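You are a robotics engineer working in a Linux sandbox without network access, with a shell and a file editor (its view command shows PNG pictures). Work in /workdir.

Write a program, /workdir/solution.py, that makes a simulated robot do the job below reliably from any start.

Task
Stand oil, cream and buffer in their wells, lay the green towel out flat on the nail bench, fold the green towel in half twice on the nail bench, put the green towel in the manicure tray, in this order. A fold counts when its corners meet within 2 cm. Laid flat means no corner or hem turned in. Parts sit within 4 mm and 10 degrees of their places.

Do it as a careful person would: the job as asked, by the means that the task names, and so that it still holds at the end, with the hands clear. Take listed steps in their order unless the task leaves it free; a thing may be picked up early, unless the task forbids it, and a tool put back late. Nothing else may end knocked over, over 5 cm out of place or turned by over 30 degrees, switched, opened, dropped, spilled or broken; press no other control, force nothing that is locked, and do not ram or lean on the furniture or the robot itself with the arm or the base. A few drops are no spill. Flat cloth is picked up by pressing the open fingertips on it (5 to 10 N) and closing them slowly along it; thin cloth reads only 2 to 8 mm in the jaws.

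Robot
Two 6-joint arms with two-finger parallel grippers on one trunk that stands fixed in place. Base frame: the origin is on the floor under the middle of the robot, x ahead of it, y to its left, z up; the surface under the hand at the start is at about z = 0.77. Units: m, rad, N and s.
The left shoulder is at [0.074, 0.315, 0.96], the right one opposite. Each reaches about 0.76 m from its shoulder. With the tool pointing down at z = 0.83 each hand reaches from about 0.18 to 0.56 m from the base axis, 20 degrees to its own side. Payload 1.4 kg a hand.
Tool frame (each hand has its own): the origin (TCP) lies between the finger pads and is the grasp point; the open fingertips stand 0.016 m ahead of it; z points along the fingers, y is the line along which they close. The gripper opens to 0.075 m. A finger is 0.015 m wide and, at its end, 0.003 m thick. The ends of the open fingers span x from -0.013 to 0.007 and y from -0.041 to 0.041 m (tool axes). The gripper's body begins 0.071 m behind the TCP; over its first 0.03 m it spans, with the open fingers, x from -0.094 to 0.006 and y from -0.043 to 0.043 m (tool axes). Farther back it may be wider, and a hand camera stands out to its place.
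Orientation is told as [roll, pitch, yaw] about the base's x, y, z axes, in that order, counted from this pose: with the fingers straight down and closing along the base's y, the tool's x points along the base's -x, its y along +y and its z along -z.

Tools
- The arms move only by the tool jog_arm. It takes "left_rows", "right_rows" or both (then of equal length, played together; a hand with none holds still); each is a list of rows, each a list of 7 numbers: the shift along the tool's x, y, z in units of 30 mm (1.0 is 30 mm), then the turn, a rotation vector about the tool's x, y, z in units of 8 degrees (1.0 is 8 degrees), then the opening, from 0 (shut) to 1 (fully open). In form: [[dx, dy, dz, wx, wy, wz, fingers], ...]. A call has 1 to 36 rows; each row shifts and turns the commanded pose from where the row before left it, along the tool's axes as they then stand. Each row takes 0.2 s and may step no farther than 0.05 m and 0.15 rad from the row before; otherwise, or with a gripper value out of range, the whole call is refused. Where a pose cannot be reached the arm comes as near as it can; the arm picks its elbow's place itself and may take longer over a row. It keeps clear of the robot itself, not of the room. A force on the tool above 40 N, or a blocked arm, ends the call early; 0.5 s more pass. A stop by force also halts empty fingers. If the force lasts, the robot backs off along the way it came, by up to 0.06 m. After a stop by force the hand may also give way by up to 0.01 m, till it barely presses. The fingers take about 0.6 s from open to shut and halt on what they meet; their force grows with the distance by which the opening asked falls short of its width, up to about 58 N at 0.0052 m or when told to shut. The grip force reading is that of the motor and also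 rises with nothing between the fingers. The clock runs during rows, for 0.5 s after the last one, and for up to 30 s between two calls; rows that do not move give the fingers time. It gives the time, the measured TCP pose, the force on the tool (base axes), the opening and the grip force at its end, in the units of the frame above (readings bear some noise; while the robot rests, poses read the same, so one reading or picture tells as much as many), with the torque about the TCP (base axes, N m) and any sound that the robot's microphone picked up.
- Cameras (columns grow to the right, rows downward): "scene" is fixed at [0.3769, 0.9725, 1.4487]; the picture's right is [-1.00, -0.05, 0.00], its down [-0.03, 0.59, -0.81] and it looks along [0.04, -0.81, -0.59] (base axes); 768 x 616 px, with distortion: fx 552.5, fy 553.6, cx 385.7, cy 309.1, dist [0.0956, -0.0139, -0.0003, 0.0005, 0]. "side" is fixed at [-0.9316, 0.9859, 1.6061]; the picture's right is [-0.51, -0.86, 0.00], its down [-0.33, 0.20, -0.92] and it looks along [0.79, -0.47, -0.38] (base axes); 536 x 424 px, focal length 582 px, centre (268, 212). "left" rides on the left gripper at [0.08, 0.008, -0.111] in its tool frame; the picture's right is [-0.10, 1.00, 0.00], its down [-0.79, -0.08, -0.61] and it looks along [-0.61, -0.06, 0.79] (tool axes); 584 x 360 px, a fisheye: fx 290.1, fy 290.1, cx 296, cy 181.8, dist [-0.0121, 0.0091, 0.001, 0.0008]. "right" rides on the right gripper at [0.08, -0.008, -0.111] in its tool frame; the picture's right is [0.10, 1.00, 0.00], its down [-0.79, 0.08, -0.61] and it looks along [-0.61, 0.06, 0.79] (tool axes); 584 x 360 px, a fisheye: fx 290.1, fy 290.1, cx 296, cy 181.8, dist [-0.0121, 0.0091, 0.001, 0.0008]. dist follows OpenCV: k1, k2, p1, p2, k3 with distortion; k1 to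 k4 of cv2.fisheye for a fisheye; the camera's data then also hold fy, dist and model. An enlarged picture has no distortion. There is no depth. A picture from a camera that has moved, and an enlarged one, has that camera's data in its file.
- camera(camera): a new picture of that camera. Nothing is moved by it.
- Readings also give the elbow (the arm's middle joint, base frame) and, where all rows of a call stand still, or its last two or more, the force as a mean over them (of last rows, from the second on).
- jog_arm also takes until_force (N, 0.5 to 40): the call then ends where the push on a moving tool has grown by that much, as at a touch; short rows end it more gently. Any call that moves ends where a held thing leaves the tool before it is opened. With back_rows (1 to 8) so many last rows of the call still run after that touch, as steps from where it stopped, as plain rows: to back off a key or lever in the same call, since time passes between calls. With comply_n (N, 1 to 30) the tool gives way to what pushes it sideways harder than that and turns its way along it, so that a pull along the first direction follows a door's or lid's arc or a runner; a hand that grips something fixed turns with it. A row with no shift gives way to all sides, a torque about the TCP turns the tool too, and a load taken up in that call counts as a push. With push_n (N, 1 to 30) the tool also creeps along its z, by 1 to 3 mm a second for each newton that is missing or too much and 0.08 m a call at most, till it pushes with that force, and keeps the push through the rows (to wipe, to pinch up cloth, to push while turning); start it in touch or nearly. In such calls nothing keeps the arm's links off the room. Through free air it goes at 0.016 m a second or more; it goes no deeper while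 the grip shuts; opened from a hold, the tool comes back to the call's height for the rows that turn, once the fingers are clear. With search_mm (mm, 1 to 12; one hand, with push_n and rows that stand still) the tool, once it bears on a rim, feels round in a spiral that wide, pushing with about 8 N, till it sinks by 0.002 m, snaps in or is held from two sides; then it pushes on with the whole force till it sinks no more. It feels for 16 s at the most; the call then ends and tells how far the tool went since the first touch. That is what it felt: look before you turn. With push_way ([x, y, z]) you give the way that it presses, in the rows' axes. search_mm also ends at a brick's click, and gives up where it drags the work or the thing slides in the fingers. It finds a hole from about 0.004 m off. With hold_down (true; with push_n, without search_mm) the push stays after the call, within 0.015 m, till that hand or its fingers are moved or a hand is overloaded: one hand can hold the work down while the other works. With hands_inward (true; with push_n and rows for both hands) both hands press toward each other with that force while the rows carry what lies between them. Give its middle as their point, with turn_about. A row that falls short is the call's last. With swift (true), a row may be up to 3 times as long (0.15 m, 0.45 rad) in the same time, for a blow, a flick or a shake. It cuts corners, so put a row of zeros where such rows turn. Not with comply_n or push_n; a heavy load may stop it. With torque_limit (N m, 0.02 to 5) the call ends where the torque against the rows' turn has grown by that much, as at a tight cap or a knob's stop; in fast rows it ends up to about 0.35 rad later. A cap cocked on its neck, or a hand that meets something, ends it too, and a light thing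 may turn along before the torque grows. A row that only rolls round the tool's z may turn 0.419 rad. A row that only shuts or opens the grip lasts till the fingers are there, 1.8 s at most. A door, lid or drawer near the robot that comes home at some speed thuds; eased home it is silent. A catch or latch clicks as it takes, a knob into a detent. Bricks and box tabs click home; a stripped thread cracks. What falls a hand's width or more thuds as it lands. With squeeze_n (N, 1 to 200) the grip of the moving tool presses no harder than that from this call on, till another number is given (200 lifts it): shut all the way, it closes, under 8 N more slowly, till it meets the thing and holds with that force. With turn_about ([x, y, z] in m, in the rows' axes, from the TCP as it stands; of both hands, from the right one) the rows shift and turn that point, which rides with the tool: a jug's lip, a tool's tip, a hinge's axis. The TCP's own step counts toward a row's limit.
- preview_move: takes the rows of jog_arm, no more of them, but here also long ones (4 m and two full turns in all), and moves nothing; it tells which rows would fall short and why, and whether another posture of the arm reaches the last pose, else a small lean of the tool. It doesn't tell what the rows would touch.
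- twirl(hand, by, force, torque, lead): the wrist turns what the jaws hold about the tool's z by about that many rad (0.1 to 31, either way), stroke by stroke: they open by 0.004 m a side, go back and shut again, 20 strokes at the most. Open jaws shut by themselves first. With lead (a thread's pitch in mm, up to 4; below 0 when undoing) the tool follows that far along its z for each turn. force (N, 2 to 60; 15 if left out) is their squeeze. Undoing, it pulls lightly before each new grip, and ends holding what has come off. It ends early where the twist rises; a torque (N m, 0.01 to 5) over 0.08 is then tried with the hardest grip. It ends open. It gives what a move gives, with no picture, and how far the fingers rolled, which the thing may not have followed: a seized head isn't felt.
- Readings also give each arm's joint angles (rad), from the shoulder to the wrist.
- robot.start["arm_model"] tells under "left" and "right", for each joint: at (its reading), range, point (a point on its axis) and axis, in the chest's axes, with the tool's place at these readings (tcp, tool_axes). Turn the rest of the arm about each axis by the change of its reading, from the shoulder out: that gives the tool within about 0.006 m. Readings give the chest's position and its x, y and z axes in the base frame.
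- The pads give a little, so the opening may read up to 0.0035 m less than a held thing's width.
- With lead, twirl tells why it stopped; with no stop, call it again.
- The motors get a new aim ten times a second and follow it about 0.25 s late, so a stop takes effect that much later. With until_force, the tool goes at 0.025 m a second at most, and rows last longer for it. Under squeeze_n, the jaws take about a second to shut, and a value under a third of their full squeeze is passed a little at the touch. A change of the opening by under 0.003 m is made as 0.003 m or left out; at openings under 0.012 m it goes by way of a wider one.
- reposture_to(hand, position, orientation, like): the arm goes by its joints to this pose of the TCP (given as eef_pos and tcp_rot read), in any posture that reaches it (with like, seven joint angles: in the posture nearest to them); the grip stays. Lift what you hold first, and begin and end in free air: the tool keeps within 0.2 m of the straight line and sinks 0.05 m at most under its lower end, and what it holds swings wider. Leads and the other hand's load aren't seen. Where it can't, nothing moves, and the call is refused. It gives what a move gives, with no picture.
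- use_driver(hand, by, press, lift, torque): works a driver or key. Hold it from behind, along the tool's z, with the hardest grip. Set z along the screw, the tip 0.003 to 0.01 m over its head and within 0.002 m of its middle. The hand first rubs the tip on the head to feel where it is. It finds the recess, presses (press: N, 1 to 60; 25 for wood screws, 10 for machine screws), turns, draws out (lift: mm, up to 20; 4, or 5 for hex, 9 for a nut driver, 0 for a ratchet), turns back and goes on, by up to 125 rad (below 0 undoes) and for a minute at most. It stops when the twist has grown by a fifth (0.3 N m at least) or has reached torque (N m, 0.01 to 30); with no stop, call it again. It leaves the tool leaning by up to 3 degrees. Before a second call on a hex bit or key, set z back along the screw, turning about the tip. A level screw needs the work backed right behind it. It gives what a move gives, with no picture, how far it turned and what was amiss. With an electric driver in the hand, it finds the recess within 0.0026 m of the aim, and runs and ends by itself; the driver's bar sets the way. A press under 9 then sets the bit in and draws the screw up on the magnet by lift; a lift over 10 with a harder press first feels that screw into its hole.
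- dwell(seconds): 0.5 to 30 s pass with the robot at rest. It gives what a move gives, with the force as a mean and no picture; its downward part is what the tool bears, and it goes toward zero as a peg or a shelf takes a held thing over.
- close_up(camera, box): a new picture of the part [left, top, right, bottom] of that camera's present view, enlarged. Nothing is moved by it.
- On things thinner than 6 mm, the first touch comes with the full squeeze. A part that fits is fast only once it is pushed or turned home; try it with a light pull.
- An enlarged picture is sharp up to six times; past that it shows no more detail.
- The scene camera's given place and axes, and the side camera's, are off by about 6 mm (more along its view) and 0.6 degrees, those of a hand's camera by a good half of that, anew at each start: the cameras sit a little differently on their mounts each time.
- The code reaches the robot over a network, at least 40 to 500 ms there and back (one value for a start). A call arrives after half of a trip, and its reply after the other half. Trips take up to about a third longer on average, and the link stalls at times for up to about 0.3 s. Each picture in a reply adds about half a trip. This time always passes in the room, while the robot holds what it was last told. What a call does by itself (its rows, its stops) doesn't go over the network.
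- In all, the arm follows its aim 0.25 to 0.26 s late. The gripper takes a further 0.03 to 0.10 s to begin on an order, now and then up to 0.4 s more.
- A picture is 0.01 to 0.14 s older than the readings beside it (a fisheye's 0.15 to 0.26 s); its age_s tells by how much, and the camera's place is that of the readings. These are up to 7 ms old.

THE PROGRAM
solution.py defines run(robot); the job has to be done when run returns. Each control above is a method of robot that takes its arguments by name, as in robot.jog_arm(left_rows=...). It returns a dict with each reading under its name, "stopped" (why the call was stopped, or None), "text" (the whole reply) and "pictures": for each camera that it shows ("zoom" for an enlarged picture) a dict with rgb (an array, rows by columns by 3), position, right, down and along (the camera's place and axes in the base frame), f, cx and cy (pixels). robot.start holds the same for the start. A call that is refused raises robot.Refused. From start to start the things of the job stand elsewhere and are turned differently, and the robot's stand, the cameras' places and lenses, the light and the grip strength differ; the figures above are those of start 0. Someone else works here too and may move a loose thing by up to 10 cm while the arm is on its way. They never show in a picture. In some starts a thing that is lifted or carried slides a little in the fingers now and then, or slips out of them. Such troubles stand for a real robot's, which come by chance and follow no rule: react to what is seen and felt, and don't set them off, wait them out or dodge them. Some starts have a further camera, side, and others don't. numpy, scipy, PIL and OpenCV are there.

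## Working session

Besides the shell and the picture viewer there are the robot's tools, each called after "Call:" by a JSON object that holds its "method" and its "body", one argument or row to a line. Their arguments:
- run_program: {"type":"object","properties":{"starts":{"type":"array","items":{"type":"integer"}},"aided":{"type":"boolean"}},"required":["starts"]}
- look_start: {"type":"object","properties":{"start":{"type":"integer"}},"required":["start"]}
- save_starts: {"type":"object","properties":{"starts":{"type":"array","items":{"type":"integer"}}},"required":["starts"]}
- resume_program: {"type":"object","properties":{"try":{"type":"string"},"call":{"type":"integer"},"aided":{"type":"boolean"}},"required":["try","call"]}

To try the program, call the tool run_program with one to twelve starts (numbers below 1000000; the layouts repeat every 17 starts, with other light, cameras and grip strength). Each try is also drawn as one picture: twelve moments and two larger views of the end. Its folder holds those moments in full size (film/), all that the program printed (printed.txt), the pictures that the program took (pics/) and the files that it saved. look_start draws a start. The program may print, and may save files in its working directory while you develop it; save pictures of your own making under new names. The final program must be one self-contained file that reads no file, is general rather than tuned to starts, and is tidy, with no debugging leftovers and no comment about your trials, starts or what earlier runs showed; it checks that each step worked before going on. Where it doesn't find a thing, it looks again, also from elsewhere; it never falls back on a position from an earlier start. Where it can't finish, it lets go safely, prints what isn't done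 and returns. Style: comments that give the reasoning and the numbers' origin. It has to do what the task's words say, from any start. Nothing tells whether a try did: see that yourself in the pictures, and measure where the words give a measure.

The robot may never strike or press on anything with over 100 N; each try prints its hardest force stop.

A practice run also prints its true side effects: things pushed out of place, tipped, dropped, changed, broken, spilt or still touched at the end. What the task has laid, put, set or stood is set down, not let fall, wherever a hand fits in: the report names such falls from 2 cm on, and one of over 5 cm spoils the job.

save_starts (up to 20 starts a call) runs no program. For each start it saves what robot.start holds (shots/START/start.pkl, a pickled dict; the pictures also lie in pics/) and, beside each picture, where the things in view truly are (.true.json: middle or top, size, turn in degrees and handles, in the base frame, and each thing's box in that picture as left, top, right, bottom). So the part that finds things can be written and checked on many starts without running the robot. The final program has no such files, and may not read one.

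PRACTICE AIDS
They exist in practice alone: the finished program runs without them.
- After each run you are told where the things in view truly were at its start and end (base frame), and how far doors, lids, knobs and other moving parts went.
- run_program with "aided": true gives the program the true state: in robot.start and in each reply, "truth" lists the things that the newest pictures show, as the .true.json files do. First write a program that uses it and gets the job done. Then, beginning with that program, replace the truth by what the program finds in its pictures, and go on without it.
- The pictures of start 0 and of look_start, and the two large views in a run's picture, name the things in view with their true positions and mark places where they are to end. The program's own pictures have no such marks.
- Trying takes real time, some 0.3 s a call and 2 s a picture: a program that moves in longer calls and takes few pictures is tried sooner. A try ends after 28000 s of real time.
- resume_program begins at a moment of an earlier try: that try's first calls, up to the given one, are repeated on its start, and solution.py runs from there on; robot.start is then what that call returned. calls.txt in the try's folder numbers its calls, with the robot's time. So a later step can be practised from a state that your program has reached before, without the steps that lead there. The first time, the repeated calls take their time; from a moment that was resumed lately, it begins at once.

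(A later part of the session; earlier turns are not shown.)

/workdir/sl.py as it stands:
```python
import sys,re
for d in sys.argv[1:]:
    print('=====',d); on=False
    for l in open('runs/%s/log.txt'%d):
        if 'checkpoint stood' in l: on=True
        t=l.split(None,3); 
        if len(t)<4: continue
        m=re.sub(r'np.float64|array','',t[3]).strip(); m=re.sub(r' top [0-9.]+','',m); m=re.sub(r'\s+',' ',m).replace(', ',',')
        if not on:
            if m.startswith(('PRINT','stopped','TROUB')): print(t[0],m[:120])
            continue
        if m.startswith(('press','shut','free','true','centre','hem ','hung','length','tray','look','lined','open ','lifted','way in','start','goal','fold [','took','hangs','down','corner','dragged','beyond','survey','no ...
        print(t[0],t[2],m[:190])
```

```bash
cd /workdir; cat src/k_fold.py
```

```text
class Folder:
    """Folds the flat towel twice and puts it in the tray."""

    INSET = 0.03    # how far from the short hems the first fold is pinched
    # The second fold leaves the outer layer 2 cm behind the inner one, as it has farther to go round. Pinches that
    # are turned by this much (rad) slide the halves of the first fold along each other, which makes up for half of it.
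    SKEW = 0.24
    TILT = -0.41    # rad: at the packet's fold, this brings the outer fingertip lower than the inner by its thickness
    CURL = 0.3      # rad: rolled on to this tilt, the hand slides the layers back by as much as the tray's rim drags them

    def __init__(self, hands, tray, standing):
        self.hands, self.rig, self.bench, self.tray, self.standing = hands, hands.rig, hands.bench, tray, standing
        # The once folded towel is laid where the right hand reaches its left end and the left hand its middle.
        self.home = np.array([min(self.bench.edge + 0.11, 0.5), min(-0.14, tray.box(0)[:, 1].min() - LONG / 2 - 0.042)])
        self.packet, self.toward_fold = None, None  # about where the twice folded towel lies, and the way to its fold
        self.neat = True    # whether the corners have met so far

    @staticmethod
    def axes(cloth):
        """The middle of the towel's rectangle, the way of its longer sides (to the left), and its length and width."""
        a, b, c, _ = corners = cloth.rectangle()
        long, short = sorted([a - b, c - b], key=np.linalg.norm, reverse=True)
        return corners.mean(0), unit(long) * np.sign(long[1]), np.linalg.norm(long), np.linalg.norm(short)

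    def checked(self, cloth, lengths, widths, what):
        """The towel, if it makes a full rectangle of about this size. Layers that do not meet make it larger."""
        _, _, length, width = self.axes(cloth)
        log(what, mm([length, width]), 'fill %.2f' % (cloth.area / length / width), pairs(), tw())
        if not (lengths[0] < length < lengths[1] and widths[0] < width < widths[1] and cloth.area > 0.8 * length * width):
            raise Lost("the towel is not %s" % what)
        return cloth

    def require(self, neat, which):
        """Reject a fold whose corners do not meet, as long as there is time to lay the towel out and begin again."""
        if not neat and self.rig.reply["time"] < PATIENCE - 300:
          if not overdue(-700):  #DEV
            raise Lost("the corners of the %s fold do not meet" % which)
        self.neat = self.neat and neat

    def see_flat(self):
        cloth = Spreader(self.hands).inspect()
        if not Spreader.is_flat(cloth):
            raise Lost("the towel no longer lies flat")
        return cloth

    def first_fold(self, cloth):
        """Long hem onto long hem, with both hands.

        A pinch leaves a ripple that would spoil the corners' meeting, so the towel is pinched on the line of the fold.
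        Lifted, its halves hang side by side with their corners free, and they are drawn down onto the bench together.
        """
        hands, rig = self.hands, self.rig
        middle, along, _, _ = self.axes(cloth)
        ahead = -left_of(along)
        places = {}
        for arm in rig.arms:
            xy = middle + arm.side * along * (LONG / 2 - self.INSET)
            places[arm] = xy, hands.steady(arm, [at(xy, BENCH_Z + h) for h in (-0.01, 0.03)], heading(-arm.side * along) + self.SKEW)
        hands.hover(places, hands.OPENING)
        for arm, (xy, R) in places.items():
            near, outward = Cloth([rig.look(arm)]), arm.side * along
            centre, end = near.centre(xy, ahead, 0.018), near.border(xy - 0.02 * outward, outward, 0.03)
            if true('green towel'): C = corners(); ends = C[np.argsort(C[:, 1] * arm.side)[2:], :2]; log(' true', mm(np.dot(ends.mean(0) - centre, ahead)), mm(dist(*ends)))  #DEV
            log(' free', [mm(c) for c, _, _ in near.free_corners()])
            log(' centre', arm.name, mm(centre - xy), 'inset', mm(dist(end, xy)), 'width', mm(dist(near.border(xy, ahead, 0.018), near.border(xy, -ahead, 0.018))))
            if dist(centre, xy) > 0.012 or abs(np.dot(end - xy, outward) - self.INSET) > 0.025:
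                raise Lost("the towel has been moved")
            # The corners end up apart by twice the pinch's error, so the far and the near look are averaged.
            places[arm] = (centre + xy) / 2, R
        hands.lift({arm: (xy, R, (0, 0)) for arm, (xy, R) in places.items()}, 0.003, 0.003)
        span, depth = dist(*(xy for xy, _ in places.values())), SHORT / 2 - hands.OPENING / 2
        routes = {}
        for arm, (xy, R) in places.items():
            end, R = self.home + [-0.07, arm.side * span / 2], rot_z(-self.SKEW) @ R
            # The way down is shallow while the hems touch, so that both halves trail and neither can splay forward.
            routes[arm] = [hands.slanted(arm, at(xy, BENCH_Z + depth + 0.045), R)] + [
                hands.slanted(arm, at(end + [back, 0], BENCH_Z + h), rot_z(-heading(ahead)) @ R) for back, h in (
                    (depth + 0.08, depth + 0.05), (depth + 0.075, depth + 0.035), (depth - 0.025, depth - 0.025),
                    (0.03, 0.035), (0, 0.012))]
        hands.convey({arm: route[:2] for arm, route in routes.items()}, 0.12, rest=3)
        log(' hangs', [mm(a.gap) for a in rig.arms], [mm(a.tip()) for a in rig.arms], [round(np.degrees(a.lean())) for a in rig.arms], tw())
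        hands.convey({arm: route[2:] for arm, route in routes.items()}, 0.1)
        log(' down', [mm(a.tip()) for a in rig.arms], tw())
        hands.release(rig.arms, 0.04)

    def see_strip(self):
        places = {arm: self.home + [-0.02, 0.16 * arm.side] for arm in self.rig.arms}
        cloth = self.hands.survey(places, CLOTH_Z + 0.003, 0.0)
        pass  #DEV
        along = self.axes(self.checked(cloth, (0.39, 0.445), (0.125, 0.168), "folded once"))[1]
        # The corners are some 12 mm apart along the strip by design, so 15 mm across it is all that 2 cm leave.
        log(' notch', [mm(cloth.notch(side * along, -left_of(along))) for side in (1, -1)])
        self.require(max(cloth.notch(side * along, -left_of(along)) for side in (1, -1)) < 0.015, "first")
        return cloth

    def second_fold(self, cloth):
        """Short hem onto short hem: the right hand turns the left half over like a page, and the other stays as it lies.

        One finger stands on the bench beyond the hem and sweeps both layers up against the other, which pins them.
        """
        hands, rig, arm = self.hands, self.rig, self.rig.right
        opening, reach, inset = 0.07, 0.063, 0.042   # the inner finger stands so far from the short and the long hem
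        along = self.axes(cloth)[1]
        start, goal = (cloth.extreme(side * along - left_of(along)) for side in (1, -1))
        along = unit(start - goal)
        ahead = -left_of(along)
        place = lambda: start - inset * ahead - along * (reach - opening / 2)
        yaw = heading(ahead)
        # Some lean keeps the hand's body from the extractor at the end of the turn.
        lean = max(hands.least_lean(arm, [(at(place() + 0.01 * along, BENCH_Z + h), yaw, -0.05) for h in (-0.01, 0.04)]), 0.25)
        R = hands.tilted(yaw, lean, -0.05)
        rig.park(rig.left)
        hands.hover({arm: (place(), R)}, opening)
        start = Cloth([rig.look(arm)], CLOTH_Z + 0.003).box_corner(start, along, ahead)
        if true('green towel'): C = corners()[:, :2]; log(' start', mm(start), mm((C - start) @ along), mm((C - start) @ ahead), 'lean %.0f' % np.degrees(lean))  #DEV
        hands.lift({arm: (place(), R, -along * opening / 2)}, 0.005, 0.006, 0.018)
        spot, held = hands.pinched[arm], start - hands.pressed[arm] + along * opening / 2
        # By as much as the hand fell short of its sweep, the towel has been dragged to the left.
        goal = goal + along * (opening / 2 - np.dot(hands.pressed[arm] - spot, along))
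        # Let go, the hem springs out to 23 mm less than the length it was held by, and 2 mm ahead (both measured).
        end = lambda: goal + along * (np.dot(held, along) - 0.023) - ahead * (np.dot(held, ahead) + 0.002)
        # The arc keeps inside the circle round the fold, so that the lower half is never pulled at.
        arc = lambda *stops: [hands.pose(at(spot + s * (end() - spot), BENCH_Z + h), hands.tilted(yaw, lean, tilt))
                              for s, h, tilt in stops]
        hands.convey({arm: arc((0.15, 0.055, 0), (0.4, 0.08, 0), (0.6, 0.08, 0))}, 0.1, rest=2)
        log(' mid', mm(arm.gap), 'held', mm(held), tw())
        try:
            if arm.gap < 0.006:
                raise Lost("a layer slipped from the fingers")
            goal = Cloth([rig.look(arm)], CLOTH_Z + 0.003).box_corner(goal, -along, ahead)
        except Lost:
            hands.convey({arm: arc((0.4, 0.08, 0), (0.15, 0.055, 0), (0, 0.02, 0))}, 0.1)
            raise
        if true('green towel'): C = corners()[:, :2]; log(' goal', mm(goal), mm((C - goal) @ along), mm((C - goal) @ ahead))  #DEV
        route = arc((0.82, 0.06, 0.5), (0.94, 0.035, 0.8), (1, 0.016, 0.8))
        hands.convey({arm: route}, 0.1)
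        rig.settle({arm: route[-1]}, 0.003, 1)
        log(' down', mm(arm.gap), mm(arm.tip() - at(end(), BENCH_Z)), tw())
        # Freed, the pinched hem springs open. The lower finger is then drawn out from under it.
        hands.release([arm], opening, {arm: UP}, at(-opening * along, 0.01))
        self.packet, self.toward_fold = goal + along * LONG / 4 - ahead * SHORT / 4, along

    def ground(self, xy):
        """The height of what the towel lies on there."""
        return Tray.FLOOR if np.all(abs(self.tray.to_own(xy)) < Tray.HALF) else BENCH_Z

    def see_packet(self):
        arm = self.rig.right if self.packet[1] < 0 else self.rig.left
        self.rig.park(self.rig.other(arm))
        cloth = self.hands.survey({arm: self.packet}, self.ground(self.packet) + 0.014, 0.0, twice=True)
        self.packet, along, _, _ = self.axes(cloth)
        self.toward_fold = along * np.sign(np.dot(along, self.toward_fold))
        zoom(self.rig, arm, cloth.rectangle()[2])  #DEV
        return self.checked(cloth, (0.17, 0.25), (0.11, 0.19), "folded twice")

    def into_tray(self, cloth):
        """Take the packet by its fold, which holds all layers together, and draw it over the rim into the open part."""
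        hands, rig, arm = self.hands, self.rig, self.rig.left
        self.tray = track_tray(rig, self.tray)[0]
        along, length = self.toward_fold, self.axes(cloth)[2]
        # One finger stands 12 mm beside the fold and pushes it up against the other, which pins the packet 26 mm in.
        # A deeper pinch would leave the lower half slack, and it would stay behind on the rim.
        outside, span = 0.012, 0.038
        yaw, xy = heading(-left_of(along)), self.packet + along * (length / 2 + outside - span / 2)
        ground, opening = self.ground(xy), span / np.cos(self.TILT)
        lean = hands.least_lean(arm, [(at(xy - along * back, ground + h), yaw, self.TILT)
                                      for back in (0, 0.03) for h in (-0.005, 0.035)])
        R = hands.tilted(yaw, lean, self.TILT)
        if clearance(hand_points(*hands.pose(at(xy, ground + 0.009), R), opening), self.tray.solids() + self.standing) < 0.003:
            raise Lost("the hand has no room beside the towel")
        hands.hover({arm: (xy, R)}, opening, 0.06)
        near = Cloth([rig.look(arm)], ground + 0.014)
        seen = near.border(xy - 0.03 * along, along, 0.02) + along * (outside - span / 2)
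        log(' fold', mm(seen - xy), 'lean', round(np.degrees(lean)), layers(True))
        if dist(seen, xy) > 0.03:
            raise Lost("the towel has been moved")
        hands.lift({arm: (seen, R, -along * span / 2)}, ground - BENCH_Z + 0.009, 0.0055)
        log(' lifted', layers())
        route = self.way_in(hands.pinched[arm], length, lean)
        try:
            for k, pose in enumerate(route[:-1] if STEPWISE else ()):  #DEV
                hands.convey({arm: [pose]}, 0.1); log(' at', mm(arm.tip()), mm(arm.gap), layers()); route = route[1:]  #DEV
            hands.convey({arm: route}, 0.1)
        finally:
            self.toward_fold = way(arm.yaw() + np.pi / 2)
            self.packet = arm.tip()[:2] - 0.075 * self.toward_fold
        log(' down', mm(arm.tip()), mm(arm.gap), layers())
        hands.release([arm], 0.04)
        log(' released', layers())

    def way_in(self, spot, length, lean):
        """The poses by which the left hand draws the packet from a spot into the tray, and sets it down."""
        hands, arm, tray = self.hands, self.rig.left, self.tray
        quarters = round(tray.yaw / (np.pi / 2))
        yaw, half = tray.yaw - quarters * np.pi / 2, tray.OPEN_HALF[1 - quarters % 2]
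        ahead, inward, middle = way(yaw), way(yaw + np.pi / 2), tray.to_base(tray.OPEN_MIDDLE)[:2]
        # Stops: how far ahead of the open part's middle and how far beyond it, the height, and the hand's turn.
        # The packet's middle trails 3 cm less than half its length behind the fingers.
        lead = length / 2 - 0.03
        if 2 * half > length + 0.02:
            stops = [(-0.005, -half - 0.04, 0.06, 0), (-0.005, 0.0, 0.055, 0), (-0.005, lead - 0.01, 0.045, 0),
                     (-0.005, lead + 0.003, 0.028, 0)]
        else:
            # It only fits crosswise. So it comes in at the far side, and is swung round while its end is still on the rim.
            stops = [(0.035, -half - 0.04, 0.06, 0), (0.035, lead - 0.03, 0.055, 0), (-0.02, lead - 0.03, 0.05, 0.6),
                     (-0.065, 0.025, 0.045, 1.2), (-lead - 0.008, 0.0, 0.045, 1.65), (-lead - 0.01, 0.0, 0.028, 1.65)]
        stops = [(at(middle + u * ahead + v * inward, BENCH_Z + h), yaw + turn) for u, v, h, turn in stops]
        while len(stops) > 2 and np.dot(stops[0][0][:2] - spot, self.toward_fold) < 0.04:
            del stops[0]
        # A trailing end follows late, so the hand swings a little beyond the line of entry first.
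        aside, gap = (stops[0][0][:2] - spot) @ np.c_[ahead, inward]
        if gap > 0.15:
            stops.insert(0, (at(spot + 0.11 * inward + 1.2 * aside * ahead, BENCH_Z + 0.05), yaw))
        stops.insert(0, (at(spot + 0.03 * self.toward_fold, BENCH_Z + 0.05), heading(-left_of(self.toward_fold))))
        before = [hands.slanted(arm, tip, hands.tilted(turned, lean, self.TILT))
                  for tip, turned in stops[:-2] if self.ground(tip) == BENCH_Z]
        # In the tray, the hand's axes change no more than it takes to keep 15 mm from the things in the wells.
        options = []
        for new, tilt in itertools.product(np.arange(0, hands.MOST_LEAN, 0.025), np.linspace(self.TILT, self.CURL, 4)):
            poses = [hands.pose(tip, hands.tilted(turned, new, tilt)) for tip, turned in stops[len(before):]]
            if min(arm.room(*pose) for pose in poses) > 0:
                clear = min(clearance(hand_points(*pose, 0.04), self.standing) for pose in poses)
                options.append((min(clear, 0.015) - 0.002 * abs(new - lean) + 0.004 * tilt, poses, new, tilt))
        if not options:
            raise Lost("the tray is out of the left hand's reach")
        log(' way in', 'lean %.2f' % lean, np.round(max(options, key=lambda option: option[0])[2:], 2), mm(max(o[0] for o in options)), mm(lead))
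        return before + max(options, key=lambda option: option[0])[1]

    def in_tray(self, cloth):
        """Whether the packet lies within the tray's walls, and keeps off the wells."""
        own = self.tray.to_own(cloth.outline)
        log(' beyond', mm(own.min(0)), mm(own.max(0)))
        return np.all(abs(own) < Tray.HALF + 0.004) and own[:, 1].max() < Tray.WELLS["cream"][1] - 0.01

    def repeat(self, see, step, cloth=None):
        """Do a step, and again if it fails but leaves the towel in shape; see() objects if it does not."""
        for _ in range(3):
            cloth = cloth or see()
            try:
                return step(cloth)
            except Lost as lost:
                print("Trying again, as", lost)
                self.hands.put_down()
                cloth = None
        raise Lost("the towel cannot be taken up")

    def fold(self, cloth):
        """Fold the flat towel twice, and return the packet."""
        self.neat = True
        self.repeat(self.see_flat, self.first_fold, cloth)
        self.repeat(self.see_strip, self.second_fold)
        cloth = self.see_packet()
        outward, ahead, (_, _, length, width) = -self.toward_fold, -left_of(self.toward_fold), self.axes(cloth)
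        log(' notch', mm(cloth.notch(outward, ahead)), mm(cloth.notch(ahead, outward)))
        # A neat packet measures 0.214 by 0.145 m. A layer that is out of line makes it larger, or notches its corner.
        self.require(length < 0.222 and width < 0.155
                     and max(cloth.notch(outward, ahead), cloth.notch(ahead, outward)) < 0.016, "second")
        return cloth

    def stow(self, cloth):
        """Put the packet in the tray, and draw it farther in if some of it is left outside."""
        for _ in range(3):
            self.repeat(self.see_packet, self.into_tray, cloth)
            cloth = self.see_packet()
            if self.in_tray(cloth):
                return
        raise Trouble("the towel does not lie within the tray")

    def run(self, done):
        """Do the towel's steps, and note each in done. If a fold goes wrong, the towel is laid out flat again."""
        first = len(done)
        for attempt in range(12):
            del done[first:]
            cloth, self.packet = Spreader(self.hands).run(), None
            done.append("flat")
            checkpoint(self.rig, 'flat%d' % attempt)  #DEV
            try:
                cloth = self.fold(cloth)
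                if self.neat:
                    done.append("folded")
                checkpoint(self.rig, 'packet', packet=self.packet)  #DEV
                self.stow(cloth)
                done.append("in the tray")
                return
            except Lost as lost:
                if self.packet is not None and self.ground(self.packet) > BENCH_Z:
                    raise   # in the tray it cannot be spread again
                print("Trying again, as", lost)
                self.hands.put_down()
        del done[first:]
        raise Trouble("the folds do not come out right")
```

```bash
cd /workdir; python3 sl.py 042_start95 | head -60; cat src/j_spread.py
```

```text
===== 042_start95
422.3 stopped: ["row 1 (row 1: the arm can't take that pose from this posture; short by 0.0 m and 0.052 rad)"]
507.2 stopped: stopped in row 3 (left hand): the force on the tool passed its limit at 40 N (the readings are from after the s
519.0 #353 checkpoint stood
528.0 #359 inspect [[558,-280,3],[407,-324,3],[425,-309,43],[618,-396,55]] open 0.20
528.0 #359 near hem 99.2 area 0.24
570.5 #374 PRINT Trying again,as no corner trails within the left hand's reach
593.8 #382 inspect [[506,-228,3],[555,-502,3],[498,-452,60],[619,-166,7]] open 0.31
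593.8 #382 near hem 253.0 area 0.37
630.9 #397 PRINT Trying again,as no corner trails within the left hand's reach
641.5 #406 inspect [[424,-386,3],[604,-32,14],[503,-198,3],[551,-516,3]] open 0.61
641.5 #406 near hem 433.3 area 0.66
670.6 #417 stopped: ['row 16 (row 16: joint 4 at its end (1 is at the shoulder); short by 0.009 m and 0.035 rad)']
706.5 #433 laid out [[576,63,35],[642,-200,20],[493,-272,6],[507,136,3]] open 0.60
715.2 #439 swap left False
715.2 #439 swap right False
724.6 #447 inspect [[595,93,12],[651,-187,17],[495,-272,6],[508,135,3]] open 0.62
724.6 #447 near hem 404.0 area 0.66
742.9 #456 stopped: stopped in row 8 (left hand): the held thing left the tool; the commanded pose is now the measured one
745.5 #458 lays i free True
763.8 #468 inspect [[715,132,3],[724,-286,3],[460,-287,6],[439,116,3]] open 0.97
763.8 #468 flat? [407.6 246.9 419.7 268.6] [ 4.3 10.4 33.9 12.9] area 1.016
763.8 #468 checkpoint flat0
763.8 #468 PRINT Trying again,as a place is out of the right arm's reach
768.5 #474 flat? [397.8 246.3 408.8 274.5] [ 7.6 9. 35. 11.2] area 1.006
768.5 #474 PRINT Trying again,as a place is out of the right arm's reach
773.2 #480 flat? [399.7 252.9 411.5 273. ] [ 3.6 12.6 28.9 10.6] area 1.011
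773.2 #480 PRINT Trying again,as a place is out of the right arm's reach
773.2 #480 PRINT Trying again,as the towel cannot be taken up
777.9 #486 inspect [[715,132,3],[724,-286,3],[460,-287,6],[439,116,3]] open 0.97
777.9 #486 flat? [400.4 249.5 412.5 271.2] [ 4.8 10.2 30.8 10. ] area 1.006
777.9 #486 checkpoint flat1
777.9 #486 PRINT Trying again,as a place is out of the right arm's reach
782.5 #492 flat? [394.5 254.4 410.2 270.7] [ 4.9 14.7 26.1 10.4] area 1.005
782.5 #492 PRINT Trying again,as a place is out of the right arm's reach
787.1 #498 flat? [402.3 252.8 409.4 271.4] [ 2.4 11.2 28. 9.8] area 1.006
787.1 #498 PRINT Trying again,as a place is out of the right arm's reach
787.1 #498 PRINT Trying again,as the towel cannot be taken up
791.8 #504 inspect [[715,132,3],[724,-286,3],[460,-287,6],[439,116,3]] open 0.97
791.8 #504 flat? [394.9 250.5 413.4 270.9] [ 5.6 16.3 30.3 10.2] area 1.008
791.8 #504 checkpoint flat2
791.8 #504 PRINT Trying again,as a place is out of the right arm's reach
796.5 #510 flat? [400.1 249.2 409.5 271.9] [ 5.6 9.4 28.2 9.9] area 1.001
796.5 #510 PRINT Trying again,as a place is out of the right arm's reach
801.2 #516 flat? [400.2 245.8 410. 272.9] [ 4.4 10.2 32.7 10.1] area 1.002
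801.2 #516 PRINT Trying again,as a place is out of the right arm's reach
801.2 #516 PRINT Trying again,as the towel cannot be taken up
806.2 #522 inspect [[715,132,3],[724,-286,3],[460,-287,6],[439,116,3]] open 0.97
806.2 #522 flat? [402.9 246.4 410.6 271.5] [ 2.8 11.5 31.9 11.3] area 1.006
806.2 #522 checkpoint flat3
806.2 #522 PRINT Trying again,as a place is out of the right arm's reach
810.9 #528 flat? [397.4 248.2 408.7 268.2] [ 5. 10.5 29.5 13.9] area 0.996
810.9 #528 PRINT Trying again,as a place is out of the right arm's reach
815.6 #534 flat? [403.5 250.8 415.3 267.5] [ 5.7 11.1 32. 10.6] area 1.010
815.6 #534 PRINT Trying again,as a place is out of the right arm's reach
815.6 #534 PRINT Trying again,as the towel cannot be taken up
820.3 #540 inspect [[715,132,3],[724,-286,3],[460,-287,6],[439,116,3]] open 0.97
820.3 #540 flat? [396.7 247.4 409.5 270.9] [ 5.5 9.8 31.4 9.9] area 0.997
820.3 #540 checkpoint flat4
820.3 #540 PRINT Trying again,as a place is out of the right arm's reach


PATIENCE = 3600     # s of the robot's time, after which no new attempt on the towel is begun


class Spreader:
    """Lays the towel out flat, with its long sides along the bench.

    Whatever the towel hangs from, its lowest point is a true corner, and when it is then drawn down onto the bench
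    that corner trails. So each lay hands over a corner to pinch for the next, till both ends of a long hem are held.
    """

    def __init__(self, hands):
        self.hands, self.rig, self.bench = hands, hands.rig, hands.bench
        self.takes = 0
        self.trailing = None    # the way to the end that trailed when the towel was last laid, if it has a corner there

    def inspect(self):
        """The towel as both hands see it; if they do not, the scene camera shows them where to look."""
        hands = self.hands
        for v in (0.17, 0.32, 0.17):
            cloth = hands.survey({arm: self.bench.place(0.09, v * arm.side) for arm in self.rig.arms}, yaw=0.0, twice=True)
            if cloth.area > 0.1 * LONG * SHORT:
                return cloth
            cloth = hands.overview()
            if cloth.area > 0.05 * LONG * SHORT:
                return hands.survey({self.rig.right: cloth.plan.xy[cloth.mask].mean(0)}, twice=True)
        raise Trouble("the towel is nowhere to be seen")

    def take_corner(self, cloth):
        """Take the towel with the right hand: by a corner that lies free, or else by a tip of its outline."""
        hands, arm, middle = self.hands, self.rig.right, cloth.plan.xy[cloth.mask].mean(0)
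        self.takes += 1
        tips = [(cloth.extreme(way(angle)), way(angle)) for angle in np.radians(np.arange(0, 360, 30))]
        corners = [corner[:2] for corner in cloth.free_corners()]
        # A fold can look like a corner. A true one is likeliest where the towel trailed, or where it sticks out farthest.
        reach = lambda tip: dist(tip[0], middle) if self.trailing is None else np.dot(tip[0], self.trailing)
        for group in (corners, tips):
            group.sort(key=reach, reverse=self.takes % 5 != 0)  # now and then the order changes, to get out of a rut
        for corner, pointing in corners + tips:
            if hands.can_pinch(arm, cloth, corner, -pointing):
                self.rig.park(self.rig.left)
                return hands.pinch(arm, cloth, corner, pointing, -pointing)
        raise Lost("the towel lies out of the right hand's reach")

    def drag(self):
        """Hang the towel from the right hand and draw it down to the right. Returns it as the left hand then sees it."""
        hands, arm, place, edge = self.hands, self.rig.right, self.bench.place, self.bench.edge
        for deeper in (0.0, 0.04, 0.07):
            # It hangs as far to the left as the arm gets, and comes down in front of the extractor. On a distant bench
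            # it stays nearer the edge, so that the other hand can reach its end.
            u = np.clip(0.52 - edge, 0.14, 0.17) + deeper
            v = next((v for v in np.arange(0.14, -0.1, -0.02)
                      if arm.least_lean(place(u, v, 0.49), arm.outward(place(u, v)), most=1.5) is not None), -0.1)
            top, end = place(u, v, 0.49), place(0.125 + deeper / 2, max(v - 0.5, -0.41), 0.02)
            hands.carry({arm: [(arm.tip() + [0, 0, 0.12], arm.yaw()), (top, None)]}, 0.25, rest=3)
            log(' hung', round(v, 2), mm(arm.gap), tw())
            # The hand's last turn decides which flap falls on top, so it differs from one take to the next.
            hands.carry({arm: [(top - [0, 0, 0.035], None), (end, (-0.7, 0.0, 0.9)[self.takes % 3])]})
            self.trailing = unit((top - end)[:2])
            cloth = hands.survey({self.rig.left: arm.tip()[:2] + 0.34 * self.trailing}, twice=True)
            # The bench is slippery: with 15 cm of the towel over its edge, all of it may slide off when it is let go.
            overhang = (cloth.mask & (cloth.plan.xy[..., 0] < edge)).any(0).sum() * cloth.plan.step
            log(' dragged', 'overhang', mm(overhang), tw())
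            if overhang < 0.15:
                break
        return cloth

    def join(self, arm, cloth, corner, pointing):
        """Take a corner with the free hand, and lay the towel out between the two, away from the robot.

        It is first let down beyond the bench's edge, which then combs its lower end back.
        """
        hands, chord = self.hands, self.rig.other(arm).tip()[:2] - corner
        hands.pinch(arm, cloth, corner, pointing, chord)
        # The towel has lain that long between the two places, so this span cannot strain it.
        span = np.linalg.norm(chord) - hands.holding[arm]
        hands.stretched(span, [(0.08, 0.12), (0.06, 0.295), (-0.035, 0.295)], 0.2, 3)
        log(' hangs', mm(span), tw())
        # The flaps trail by 0.2 m; on a distant bench the hands stop sooner, so that they can still reach their corners.
        hands.stretched(span, [(-0.035, 0.215), (0.1, 0.175), (np.clip(0.615 - self.bench.edge, 0.25, 0.29), 0.025)])
        self.trailing = np.array([-1.0, 0.0])
        log(' laid out', tw())

    def open_out(self):
        """With a corner in the right hand, try to get hold of both ends of a long hem, and lay the towel by them.

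        The left hand takes the trailing corner, which is the opposite one. The other two hang down as flaps and trail
        when laid. Each has a long hem to the hand on the far side from it, and the upper one can be taken in exchange.
        """
        hands, (left, right) = self.hands, self.rig.arms
        cloth, grip = self.drag(), right.tip()
        tail = cloth.extreme(self.trailing)
        log(' length', mm(dist(tail, grip[:2])))
        if dist(tail, grip[:2]) < 0.27 or not hands.can_pinch(left, cloth, tail, -self.trailing):
            raise Lost("no corner trails within the left hand's reach")
        hands.carry({right: [(grip + at(0.025 * self.trailing, 0), 0.0)]})  # slack for the pinch
        self.join(left, cloth, tail, self.trailing)
        # The hand with the poorer hold lets go to have a look: more than 6 mm in the jaws is more than one corner.
        arm, other = (right, left) if right.gap > max(0.006, left.gap) else (left, right)
        spot, grip = arm.tip()[:2], other.tip()[:2]
        hands.release([arm])
        aside = max(0.05, 0.22 - dist(spot, grip) / 2)  # the hands keep 0.22 m apart
        cloth = hands.survey({arm: self.bench.place(0.08, aside * arm.side)}, yaw=0.0, twice=True)
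        for taker, holder in ((arm, grip), (other, spot)):
            option = cloth.hem_toward(holder)
            log(' swap', taker.name, option is not None)
            if option and hands.can_pinch(taker, cloth, option[0], holder - option[0]):
                if taker is other:
                    # The upper flap is the other hand's to take, so this one goes back to its own corner.
                    outward, near = unit(spot - grip), hands.survey({arm: spot - [0.03, 0]})
                    hands.pinch(arm, near, near.extreme(outward, spot, 0.09), outward, option[0] - spot)
                    hands.release([other])
                self.join(taker, cloth, *option)
                break
        hands.release(list(hands.holding))

    def hem_pinch(self, arm, cloth, corner, along):
        """A pinch that closes across the near hem, 3 cm from its end, or farther in if the hand needs the room."""
        hands, yaw = self.hands, heading(-arm.side * along)
        for inset in (0.03, 0.05, 0.07):
            xy = hands.footing(cloth, corner - arm.side * inset * along - 0.02 * left_of(along), hands.OPENING, yaw)
            if xy is not None:
                R = hands.steady(arm, [at(xy, BENCH_Z + h) for h in (-0.01, 0.03)], yaw)
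                if hands.is_clear(xy, R, hands.OPENING):
                    return xy, R
        raise Lost("the %s hand finds no pinch on the hem" % arm.name)

    def near_hem(self, cloth):
        """For each arm its end of the hem next to the robot; or None if no long hem lies there to be taken."""
        ends = {arm: cloth.extreme(np.array([-1.0, arm.side])) for arm in self.rig.arms}
        chord, share = ends[self.rig.left] - ends[self.rig.right], cloth.area / LONG / SHORT
        log('near hem', mm(np.linalg.norm(chord)), 'area %.2f' % share)
        # Of a towel that is mostly open, a hem will do that has a corner turned in.
        if share < 0.58 or np.linalg.norm(chord) < (LONG - 0.09 if share > 0.8 else LONG - 0.05):
            return None
        try:
            for arm, end in ends.items():
                self.hem_pinch(arm, cloth, end, unit(chord))
        except Lost:
            return None
        return ends

    def take_hem(self, cloth, ends):
        """Pinch up the near hem across its length, so that the towel will hang free of ribs. Returns the taut span."""
        hands, rig, self.trailing = self.hands, self.rig, None
        along = unit(ends[rig.left] - ends[rig.right])
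        places = {arm: self.hem_pinch(arm, cloth, end, along) for arm, end in ends.items()}
        hands.hover(places, hands.OPENING, 0.06)
        insets = 0.0
        for arm in rig.arms:
            near = Cloth([rig.look(arm)])
            end = near.extreme(arm.side * along + left_of(along), ends[arm], 0.06)
            try:
                places[arm] = self.hem_pinch(arm, near, end, along)
            except Lost:
                if dist(end, ends[arm]) > 0.025:
                    raise
            insets += arm.side * np.dot(end - places[arm][0], along)
            log(' hem', arm.name, 'true off', mm(off_corner(end)), 'pinch', mm(places[arm][0] - end), 'moved', mm(end - ends[arm]))
        hands.lift({arm: (xy, R, (0, 0)) for arm, (xy, R) in places.items()})
        # What slack the hem has is drawn out, but by no more than the arms would give if it had none.
        apart = dist(*(xy for xy, _ in places.values()))
        return np.clip(np.clip(LONG + 0.005 - insets, apart, apart + 0.03), 0.26, 0.35)

    def lay_outward(self, span):
        """Let the towel down beyond the bench's edge and draw it away from the robot, which turns it over."""
        self.hands.curtain(span, [(0.08, 0.12), (0.04, 0.245), (-0.05, 0.245)], 0.18, rest=2)
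        log(' hangs', mm(span), [round(np.degrees(a.lean())) for a in self.rig.arms], tw())
        self.hands.curtain(span, [(-0.05, 0.175), (0.09, 0.14), (0.27, 0.022)], 0.15)
        log(' laid out', tw())
        self.hands.release(self.rig.arms, 0.04)

    def lay_inward(self, span):
        """Hang the towel, 0.205 m deep, over the place of its far hem and draw it down toward the robot."""
        hands = self.hands
        hands.curtain(span, [(0.1, 0.14), (0.24, 0.245), (0.345, 0.235)], 0.18, rest=3)
        log(' hangs in', mm(span), [round(np.degrees(a.lean())) for a in self.rig.arms], tw())
        # A shallow descent at the touch drags the lower hem a little, so that it cannot curl under.
        hands.curtain(span, [(0.33, 0.226), (0.255, 0.18), (0.18, 0.115), (0.112, 0.04), (0.085, 0.012)], 0.11)
        log(' down', [mm(a.tip()) for a in self.rig.arms], tw())
        hands.release(self.rig.arms, hands.OPENING, dict.fromkeys(self.rig.arms, (-1, 0, 0)))

    @staticmethod
    def is_flat(cloth):
        """A corner that is turned in is missing from the outline, and a hem that is turned in makes it short."""
        free = [corner for corner, _, _ in cloth.free_corners()]
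        if cloth.area < 0.92 * LONG * SHORT or not free:
            return False
        box = cloth.rectangle()
        corners = np.array([min(free, key=lambda corner: dist(corner, place)) for place in box])
        sides = np.linalg.norm(corners - np.roll(corners, -1, axis=0), axis=1)
        log('flat?', mm(sides), mm(np.linalg.norm(corners - box, axis=1)), 'area %.3f' % (cloth.area / LONG / SHORT))
        # The least that this towel turns in is 2 cm; the cameras measure a side to within 1 cm.
        return (np.linalg.norm(corners - box, axis=1).max() < 0.04 and min(sides[::2]) > LONG - 0.014
                and min(sides[1::2]) > SHORT - 0.025 and np.mean(sides[1::2]) > SHORT - 0.02)

    def run(self):
        """Returns the towel lying flat."""
        hands, lays = self.hands, ""    # the lays by a hem since the last drag: i for inward, o for outward
        for _ in range(40):
            try:
                cloth = self.inspect()
                log('inspect', tw())
                if self.is_flat(cloth):
                    return cloth
                if self.rig.reply["time"] > PATIENCE:
                    break
                if overdue(): break  #DEV
                ends = self.near_hem(cloth) if len(lays) < 8 else None
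                if not ends:
                    lays = ""
                    self.take_corner(cloth)
                    self.open_out()
                    continue
                free = all(any(dist(end, corner[0]) < 0.012 for corner in cloth.free_corners()) for end in ends.values())
                lays += "-"
                span = self.take_hem(cloth, ends)
                # Only the inward lay leaves the held hem flat, but it keeps whatever is turned in at that hem. So if
                # the jaws read two layers or a corner is missing, that hem is first made the one that hangs free.
                single = max(arm.gap for arm in self.rig.arms) < 0.0063
                inward = single and (free or "i" not in lays[-2:]) and not lays.endswith("ii-")
                lays = lays[:-1] + "oi"[int(inward)]
                log(' lays', lays, 'free', free)
                (self.lay_inward if inward else self.lay_outward)(span)
            except Lost as lost:
                print("Trying again, as", lost)
                hands.put_down()
        raise Trouble("the towel does not come to lie flat")Exception ignored on flushing sys.stdout:
BrokenPipeError: [Errno 32] Broken pipe
```

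```bash
cd /workdir; cat src/i_pinch.py; cat src/m_main.py
```

```text
# ------------------------------------------------------------------------------------- handling the towel

class Hands:
    """The moves that the work on the towel is made of. Places are those of the fingertips."""

    EMPTY = 0.0012      # shut on nothing the jaws read 0; each layer of towel adds 1.8 mm
    MOST_LEAN = 0.75    # rad: with the tips on the bench, more lean would bring the camera within 2 cm of it
    PRESS = 0.014       # the arm gives about 2 mm to a newton, so this much lag is the 5 to 10 N a pinch needs
    OPENING = 0.048     # the towel is too stiff to buckle between fingers much closer than this

    def __init__(self, rig, bench, solids):
        self.rig, self.bench, self.solids = rig, bench, solids
        self.holding = {}   # for each arm that holds the towel: how far from the corner it was pinched
        self.pressed, self.pinched = {}, {}     # for each arm: where its fingertips last pressed, and where they shut

    @staticmethod
    def pose(tip, R):
        return np.asarray(tip) - R @ TIP, R

    def travel(self, goals, height=0.94):
        """Take free hands to poses. An arm that is stopped on the way sets out again from its parking place."""
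        if self.rig.travel(goals, height=height, rest=2):
            self.rig.park(*goals)
            if self.rig.travel(goals, rest=2):
                raise Lost("an arm was stopped on its way")

    def survey(self, places, z=CLOTH_Z, yaw=None, twice=False):
        """Look at a place on the bench with each of these arms, from 0.3 m above it.

        A second picture, with the fingers shut, shows what the open ones hide.
        """
        goals = {}
        for arm, xy in places.items():
            arm.grip, goals[arm] = 1.0, arm.view_of(xy[:2], arm.outward(xy) if yaw is None else yaw)
        self.travel(goals)
        views = [self.rig.look(arm) for arm in goals]
        if twice:
            self.rig.fingers({arm: 0.17 for arm in goals})
            views += [self.rig.look(arm) for arm in goals]
        return Cloth(views, z)

    def overview(self):
        """The towel as the scene camera sees it, with the arms out of the way."""
        self.rig.park()
        return Cloth([self.rig.look(None, [self.bench.place(u, v) for u in (-0.05, 0.42) for v in (-0.6, 0.6)])])

    def footing(self, cloth, point, opening, yaw):
        """The place nearest to a point at which both fingertips stand 7 mm within the towel and the bench; or None."""
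        around = point + Plan((-0.06, -0.06), (0.06, 0.06), 0.001).xy.reshape(-1, 2)
        for finger in (-1, 0, 1):
            xy = around + finger * way(yaw + np.pi / 2) * (opening / 2 + 0.002)
            around = around[np.minimum(cloth.plan.value(cloth.inside, xy), xy[:, 0] - self.bench.edge - 0.004) >= 0.007]
            if not len(around):
                return None
        return around[np.argmin(np.linalg.norm(around - point, axis=1))]

    def is_clear(self, xy, R, opening):
        """Whether the hand has room with its fingertips on the bench at this place."""
        return clearance(hand_points(*self.pose(at(xy, BENCH_Z), R), opening), self.solids) > 0.004

    def grasp(self, arm, cloth, point, opening, chord):
        """A pinch as near to a point as may be, closing along a chord if it can."""
        options = []
        for turn in np.radians(np.arange(-60, 61, 15)):
            yaw = wrap(heading(chord) + np.pi / 2 + turn - arm.outward(point), np.pi) + arm.outward(point)
            xy = self.footing(cloth, point, opening, yaw)
            for lean in np.arange(0, self.MOST_LEAN, 0.025) if xy is not None else ():
                poses = [self.pose(at(xy + shift * unit(chord), BENCH_Z + h), aim(yaw, lean))
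                         for shift in (0, opening / 2 + 0.01) for h in (-0.01, 0.1)]
                if min(arm.room(*pose) for pose in poses) > 0.02:
                    if self.is_clear(xy, aim(yaw, lean), opening):
                        options.append((dist(xy, point) + 0.02 * lean + 0.03 * abs(turn), xy, aim(yaw, lean)))
                    break
        if not options:
            raise Lost("the %s hand finds no pinch there" % arm.name)
        return min(options, key=lambda option: option[0])[1:]

    def can_pinch(self, arm, cloth, corner, chord):
        """Whether an arm finds a pinch close to a corner."""
        try:
            return dist(self.grasp(arm, cloth, corner, self.OPENING, chord)[0], corner) < 0.06
        except Lost:
            return False

    def pinch(self, arm, cloth, corner, pointing, chord):
        """Pinch up a corner that points that way; the towel will be stretched from it along a chord."""
        for attempt in range(3):
            opening = self.OPENING + 0.01 * attempt
            xy, R = self.grasp(arm, cloth, corner, opening, chord)
            arm.grip = opening / 0.075
            self.travel({arm: self.pose(at(xy, BENCH_Z + 0.07), R)}, 0 if attempt else 0.92)
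            near = Cloth([self.rig.look(arm)])
            seen = near.extreme(pointing, corner, 0.06)
            try:
                xy, R = self.grasp(arm, near, seen, opening, chord)
            except Lost:
                if dist(seen, corner) > 0.025:  # else it is only that the fingers hide too much from so near
                    raise
            # The finger on the towel's side stays put and the other one sweeps the corner toward it.
            sweep = unit(R[:2, 1]) * np.dot(R[:2, 1], unit(chord)) * opening / 2
            log(' corner', arm.name, mm(seen), 'true off', mm(off_corner(seen)), 'pinch off', mm(xy - seen))
            if self.take({arm: (xy, R, sweep)}):
                self.holding[arm] = dist(xy + sweep, seen)
                return
        raise Lost("the towel does not come up in the fingers")

    def hover(self, places, opening, height=0.05):
        """Bring the open fingers over places, each given with the tool's axes."""
        for arm in places:
            arm.grip = opening / 0.075
        self.travel({arm: self.slanted(arm, at(xy, BENCH_Z + height), R) for arm, (xy, R) in places.items()}, 0.9)

    def lift(self, plans, height=0.003, least=EMPTY, press=PRESS):
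        """Pinch up the towel where its top lies so high; the jaws have to read at least so much."""
        self.holding = dict.fromkeys(self.take(plans, press, BENCH_Z + height, 0.0015), 0.0)
        if min(arm.gap for arm in plans) < least:
            raise Lost("the towel does not come up in the fingers")

    def take(self, plans, press=PRESS, z=CLOTH_Z, within=0.003):
        """Press the open fingertips on the towel, shut them slowly and lift a little. Returns the arms that hold it.

        plans gives for each arm the place, the tool's axes, and how far the hand moves while it shuts.
        """
        rig = self.rig
        poses = lambda height: {arm: self.pose(at(xy, z + height), R) for arm, (xy, R, _) in plans.items()}
        rig.move(poses(0.015), speed=0.12)
        rig.settle(poses(0.015), within, 2)
        self.press(poses(0), press)
        self.pressed = {arm: arm.tip()[:2] for arm in plans}
        for a in plans: log(' press', a.name, mm(a.tip() - at(plans[a][0], BENCH_Z)), a.force, 'lean %.0f yaw %.0f open %.0f' % (np.degrees(a.lean()), np.degrees(a.yaw()), a.gap * 1000))
        # Rows that only shut the fingers wait for them by themselves; after rows that also move, they need time.
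        waits = 3 if any(np.any(sweep) for _, _, sweep in plans.values()) else 1
        commands, grips, shares = {}, {}, np.r_[np.linspace(0.1, 0.8, 8), np.ones(waits)]
        for arm, (_, _, sweep) in plans.items():
            p, R = arm.pose()
            step = arm.solve(p + at(sweep, -0.001), R) - arm.q
            commands[arm] = [arm.command + step * t for t in shares]
            grips[arm] = arm.grip * (1 - shares)
        stopped = rig.play(commands, grips)
        for _ in range(3):
            stopped = stopped and rig.fingers({arm: 0.0 for arm in plans})
        self.pinched = {arm: arm.tip()[:2] for arm in plans}
        for a in plans: log(' shut', a.name, mm(a.tip() - at(plans[a][0], BENCH_Z)), mm(a.gap), snap(rig, 'shut', a))
        shut = {arm: self.pose(arm.tip(), R) for arm, (_, R, _) in plans.items()}
        rig.move({arm: rig.raised(arm, p, R, p[2] + 0.025) for arm, (p, R) in shut.items()}, speed=0.1)
        log(' took', [(a.name, mm(a.gap)) for a in plans], tw())
        return [arm for arm in plans if arm.gap > self.EMPTY]

    def press(self, poses, lag):
        """Go down until each tool trails its command by this much, wherever the surface turns out to be."""
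        paths = {arm: [arm.solve(p + [0, 0, z], R) for z in np.linspace(0.011, -lag, 6)] for arm, (p, R) in poses.items()}
        self.rig.follow(paths, free=False)
        depth = {arm: lag for arm in poses}
        for _ in range(3):
            more = {}
            for arm, (p, R) in poses.items():
                missing = lag - (arm.pose()[0][2] - (p[2] - depth[arm]))
                if missing > 0.003:
                    step = arm.solve(p - [0, 0, depth[arm] + missing], R) - arm.solve(p - [0, 0, depth[arm]], R)
                    more[arm], depth[arm] = [arm.command + step] * 2, depth[arm] + missing
            if not more or self.rig.play(more):
                return

    def carry(self, routes, speed=0.2, rest=1):
        """Move the fingertips through places, each given with the yaw wanted there (None: the arm's own line)."""
        goals = {}
        for arm, route in routes.items():
            goals[arm], p0, yaw0, lean0 = [], arm.tip(), arm.yaw(), arm.lean()
            for leg, (p1, yaw1) in enumerate(route):
                yaw1 = yaw0 + wrap((arm.outward(p1) if yaw1 is None else yaw1) - yaw0)
                for t in np.linspace(0, 1, 7)[1:]:
                    tip = p0 + t * (np.asarray(p1) - p0)
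                    R = arm.tool_at(tip, yaw0 + t * (yaw1 - yaw0), lean0 * (1 - t) * (leg == 0))
                    goals[arm].append(self.pose(tip, R))
                p0, yaw0 = np.asarray(p1), yaw1
        self.convey(goals, speed, rest)

    def convey(self, goals, speed, rest=1):
        """Move through poses with the towel in the fingers."""
        for _ in range(3):
            stopped = self.rig.move(goals, speed=speed, rest=rest)
            if any(arm.gap < self.EMPTY for arm in self.holding):
                raise Lost("the towel slipped from the fingers")
            if not stopped:
                return
            if self.rig.reply["stopped"]:
                break
            # A row that falls short at the end of a joint's range ends the call, but the rest of the way is still open.
            passed = min(np.argmin([dist(arm.pose()[0], p) for p, _ in poses]) for arm, poses in goals.items())
            goals = {arm: poses[min(passed + 1, len(poses) - 1):] for arm, poses in goals.items()}
        raise Lost("a move with the towel was stopped")

    def steady(self, arm, tips, yaw):
        """The most upright axes with which the fingertips reach all these places, so that what they hold is not tilted."""
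        return aim(yaw, self.least_lean(arm, [(tip, yaw, 0.0) for tip in tips]))

    @staticmethod
    def tilted(yaw, lean, tilt):
        """Tool axes that are leant, and then tilted toward the side of the left finger."""
        return rot_z(yaw) @ rot_x(tilt) @ aim(0, lean)

    def least_lean(self, arm, stops):
        """The least lean that does for all these places of the fingertips, each with its yaw and tilt."""
        for lean in np.arange(0, self.MOST_LEAN, 0.025):
            if min(arm.room(*self.pose(tip, self.tilted(yaw, lean, tilt))) for tip, yaw, tilt in stops) > 0.02:
                return lean
        raise Lost("a place is out of the %s arm's reach" % arm.name)

    def slanted(self, arm, tip, R, least=0.0):
        """The tool's pose with the fingertips at a place, tilted outward from these axes as little as the arm needs."""
        for tilt in np.arange(least, 1.2, 0.02):
            pose = self.pose(tip, rot_y(-tilt) @ R)
            if arm.room(*pose) > 0.02:
                return pose
        raise Lost("a place is out of the %s arm's reach" % arm.name)

    def stretched(self, span, stations, speed=0.15, rest=1):
        """Carry the towel through places (u, h) with the hands side by side, so far apart."""
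        # Beyond 0.17 m from the bench's middle a hand would meet the extractor or the tray; within 0.11 m, its fellow.
        self.carry({arm: [(self.bench.place(u, arm.side * np.clip(span / 2, 0.11, 0.17), h), 0.0) for u, h in stations]
                    for arm in self.rig.arms}, speed, rest)

    def curtain(self, span, stations, speed, rest=1):
        """Likewise with the fingers closing across the hem that they hold, and both hands tilted outward alike."""
        arms, stations = self.rig.arms, np.array(stations)
        goals = {arm: [] for arm in arms}
        for s in np.arange(0, len(stations) - 0.99, 0.25):
            u, h = (np.interp(s, np.arange(len(stations)), values) for values in stations.T)
            for tilt in np.arange(0, 1.4, 0.02):
                poses = {arm: self.pose(self.bench.place(u, arm.side * span / 2, h),
                                        rot_y(-tilt) @ aim(-arm.side * np.pi / 2)) for arm in arms}
                if min(arm.room(*poses[arm]) for arm in arms) > 0.03:
                    break
            else:
                raise Lost("a place is out of the arms' reach")
            for arm in arms:
                goals[arm].append(poses[arm])
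        self.convey(goals, speed, rest)

    def release(self, arms, opening=0.026, toward=None, away=(0, 0, 0)):
        """Open the fingers, draw them away and lift them clear.

        A hand for which toward has a direction moves that way as it opens, so that its other finger stays put.
        """
        rig, commands, grips = self.rig, {}, {}
        for arm in arms:
            p, R = arm.pose()
            side = np.sign(np.dot(R[:, 1], toward[arm])) if toward else 0
            step = arm.solve(p + side * R[:, 1] * opening / 2, R) - arm.q
            commands[arm] = arm.lead([arm.q + step * t for t in np.linspace(0, 1, 6)[1:]])
            grips[arm] = np.linspace(0, opening / 0.075, 6)[1:]
            self.holding.pop(arm, None)
        if rig.play(commands, grips):
            rig.fingers({arm: opening / 0.075 for arm in arms})
        if any(away): log(' open', tw(), snap(rig, 'open', arms[0]))
        poses = {arm: (arm.pose()[0] + away, arm.pose()[1]) for arm in arms}
        rig.move({arm: [(p, R), rig.raised(arm, p, R, p[2] + 0.07)] for arm, (p, R) in poses.items()}, speed=0.15)

    def put_down(self):
        """Lower whatever is still held onto the bench and let go: where it is, if that is low and over the bench."""
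        arms = [arm for arm in self.rig.arms if arm.grip < 0.1]
        held = [arm for arm in arms if arm.gap > self.EMPTY]
        self.holding = {}
        try:
            if any(arm.tip()[2] > BENCH_Z + 0.1 or arm.tip()[0] < self.bench.edge for arm in held):
                if len(held) == 1:
                    self.rig.park(self.rig.other(held[0]))
                # Drawn inward first, what hangs over the bench's edge is pulled up onto it.
                self.carry({arm: [(self.bench.place(u, 0.12 * arm.side, h), None) for u, h in ((0.15, 0.3), (0.2, 0.025))]
                            for arm in held})
            elif held:
                self.rig.move({arm: self.pose(at(arm.tip(), BENCH_Z + 0.025), arm.pose()[1]) for arm in held}, speed=0.1)
        except Lost:
            pass    # it is being let go anyway
        if arms:
            self.release(arms, 0.04)


# ------------------------------------------------------------------------------------------------ the job

STEPS = ["oil, cream and buffer stood in their wells", "the towel laid out flat", "the towel folded twice",
         "the towel put in the tray"]


def set_up(rig):
    """Calibrate, and take the measure of the bench. Returns the tray and the bench."""
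    tray, views = calibrate(rig)
    bench = Bench(views, tray)
    for arm in rig.arms:
        arm.fence[1] = bench.mirror_end
    dev_gauge(rig, tray, bench)  #DEV
    return tray, bench


def job(robot):
    rig, done, hands = Rig(robot), [], None
    RIG[0] = rig  #DEV
    try:
        tray, bench = set_up(rig)
        stander = Stander(rig, tray, bench)
        stander.run()
        done.append("stood")
        checkpoint(rig, 'stood')  #DEV
        standing = [item.solid() for item in stander.items]
        hands = Hands(rig, bench, [bench.extractor] + stander.tray.solids() + standing)
        Folder(hands, stander.tray, standing).run(done)
        # Whatever has left its well in the meantime is stood there again.
        done.remove("stood")
        stander.run()
        done.append("stood")
    except (Trouble, robot.Refused) as trouble:
        print("Stopped:", trouble)
    try:
        if hands:
            hands.put_down()
        rig.park()
    except (Trouble, robot.Refused) as trouble:
        print("The hands could not be drawn back:", trouble)
    missing = [step for step, key in zip(STEPS, ("stood", "flat", "folded", "in the tray")) if key not in done]
    print("Not done: " + "; ".join(missing) if missing else "The job is done.")
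```

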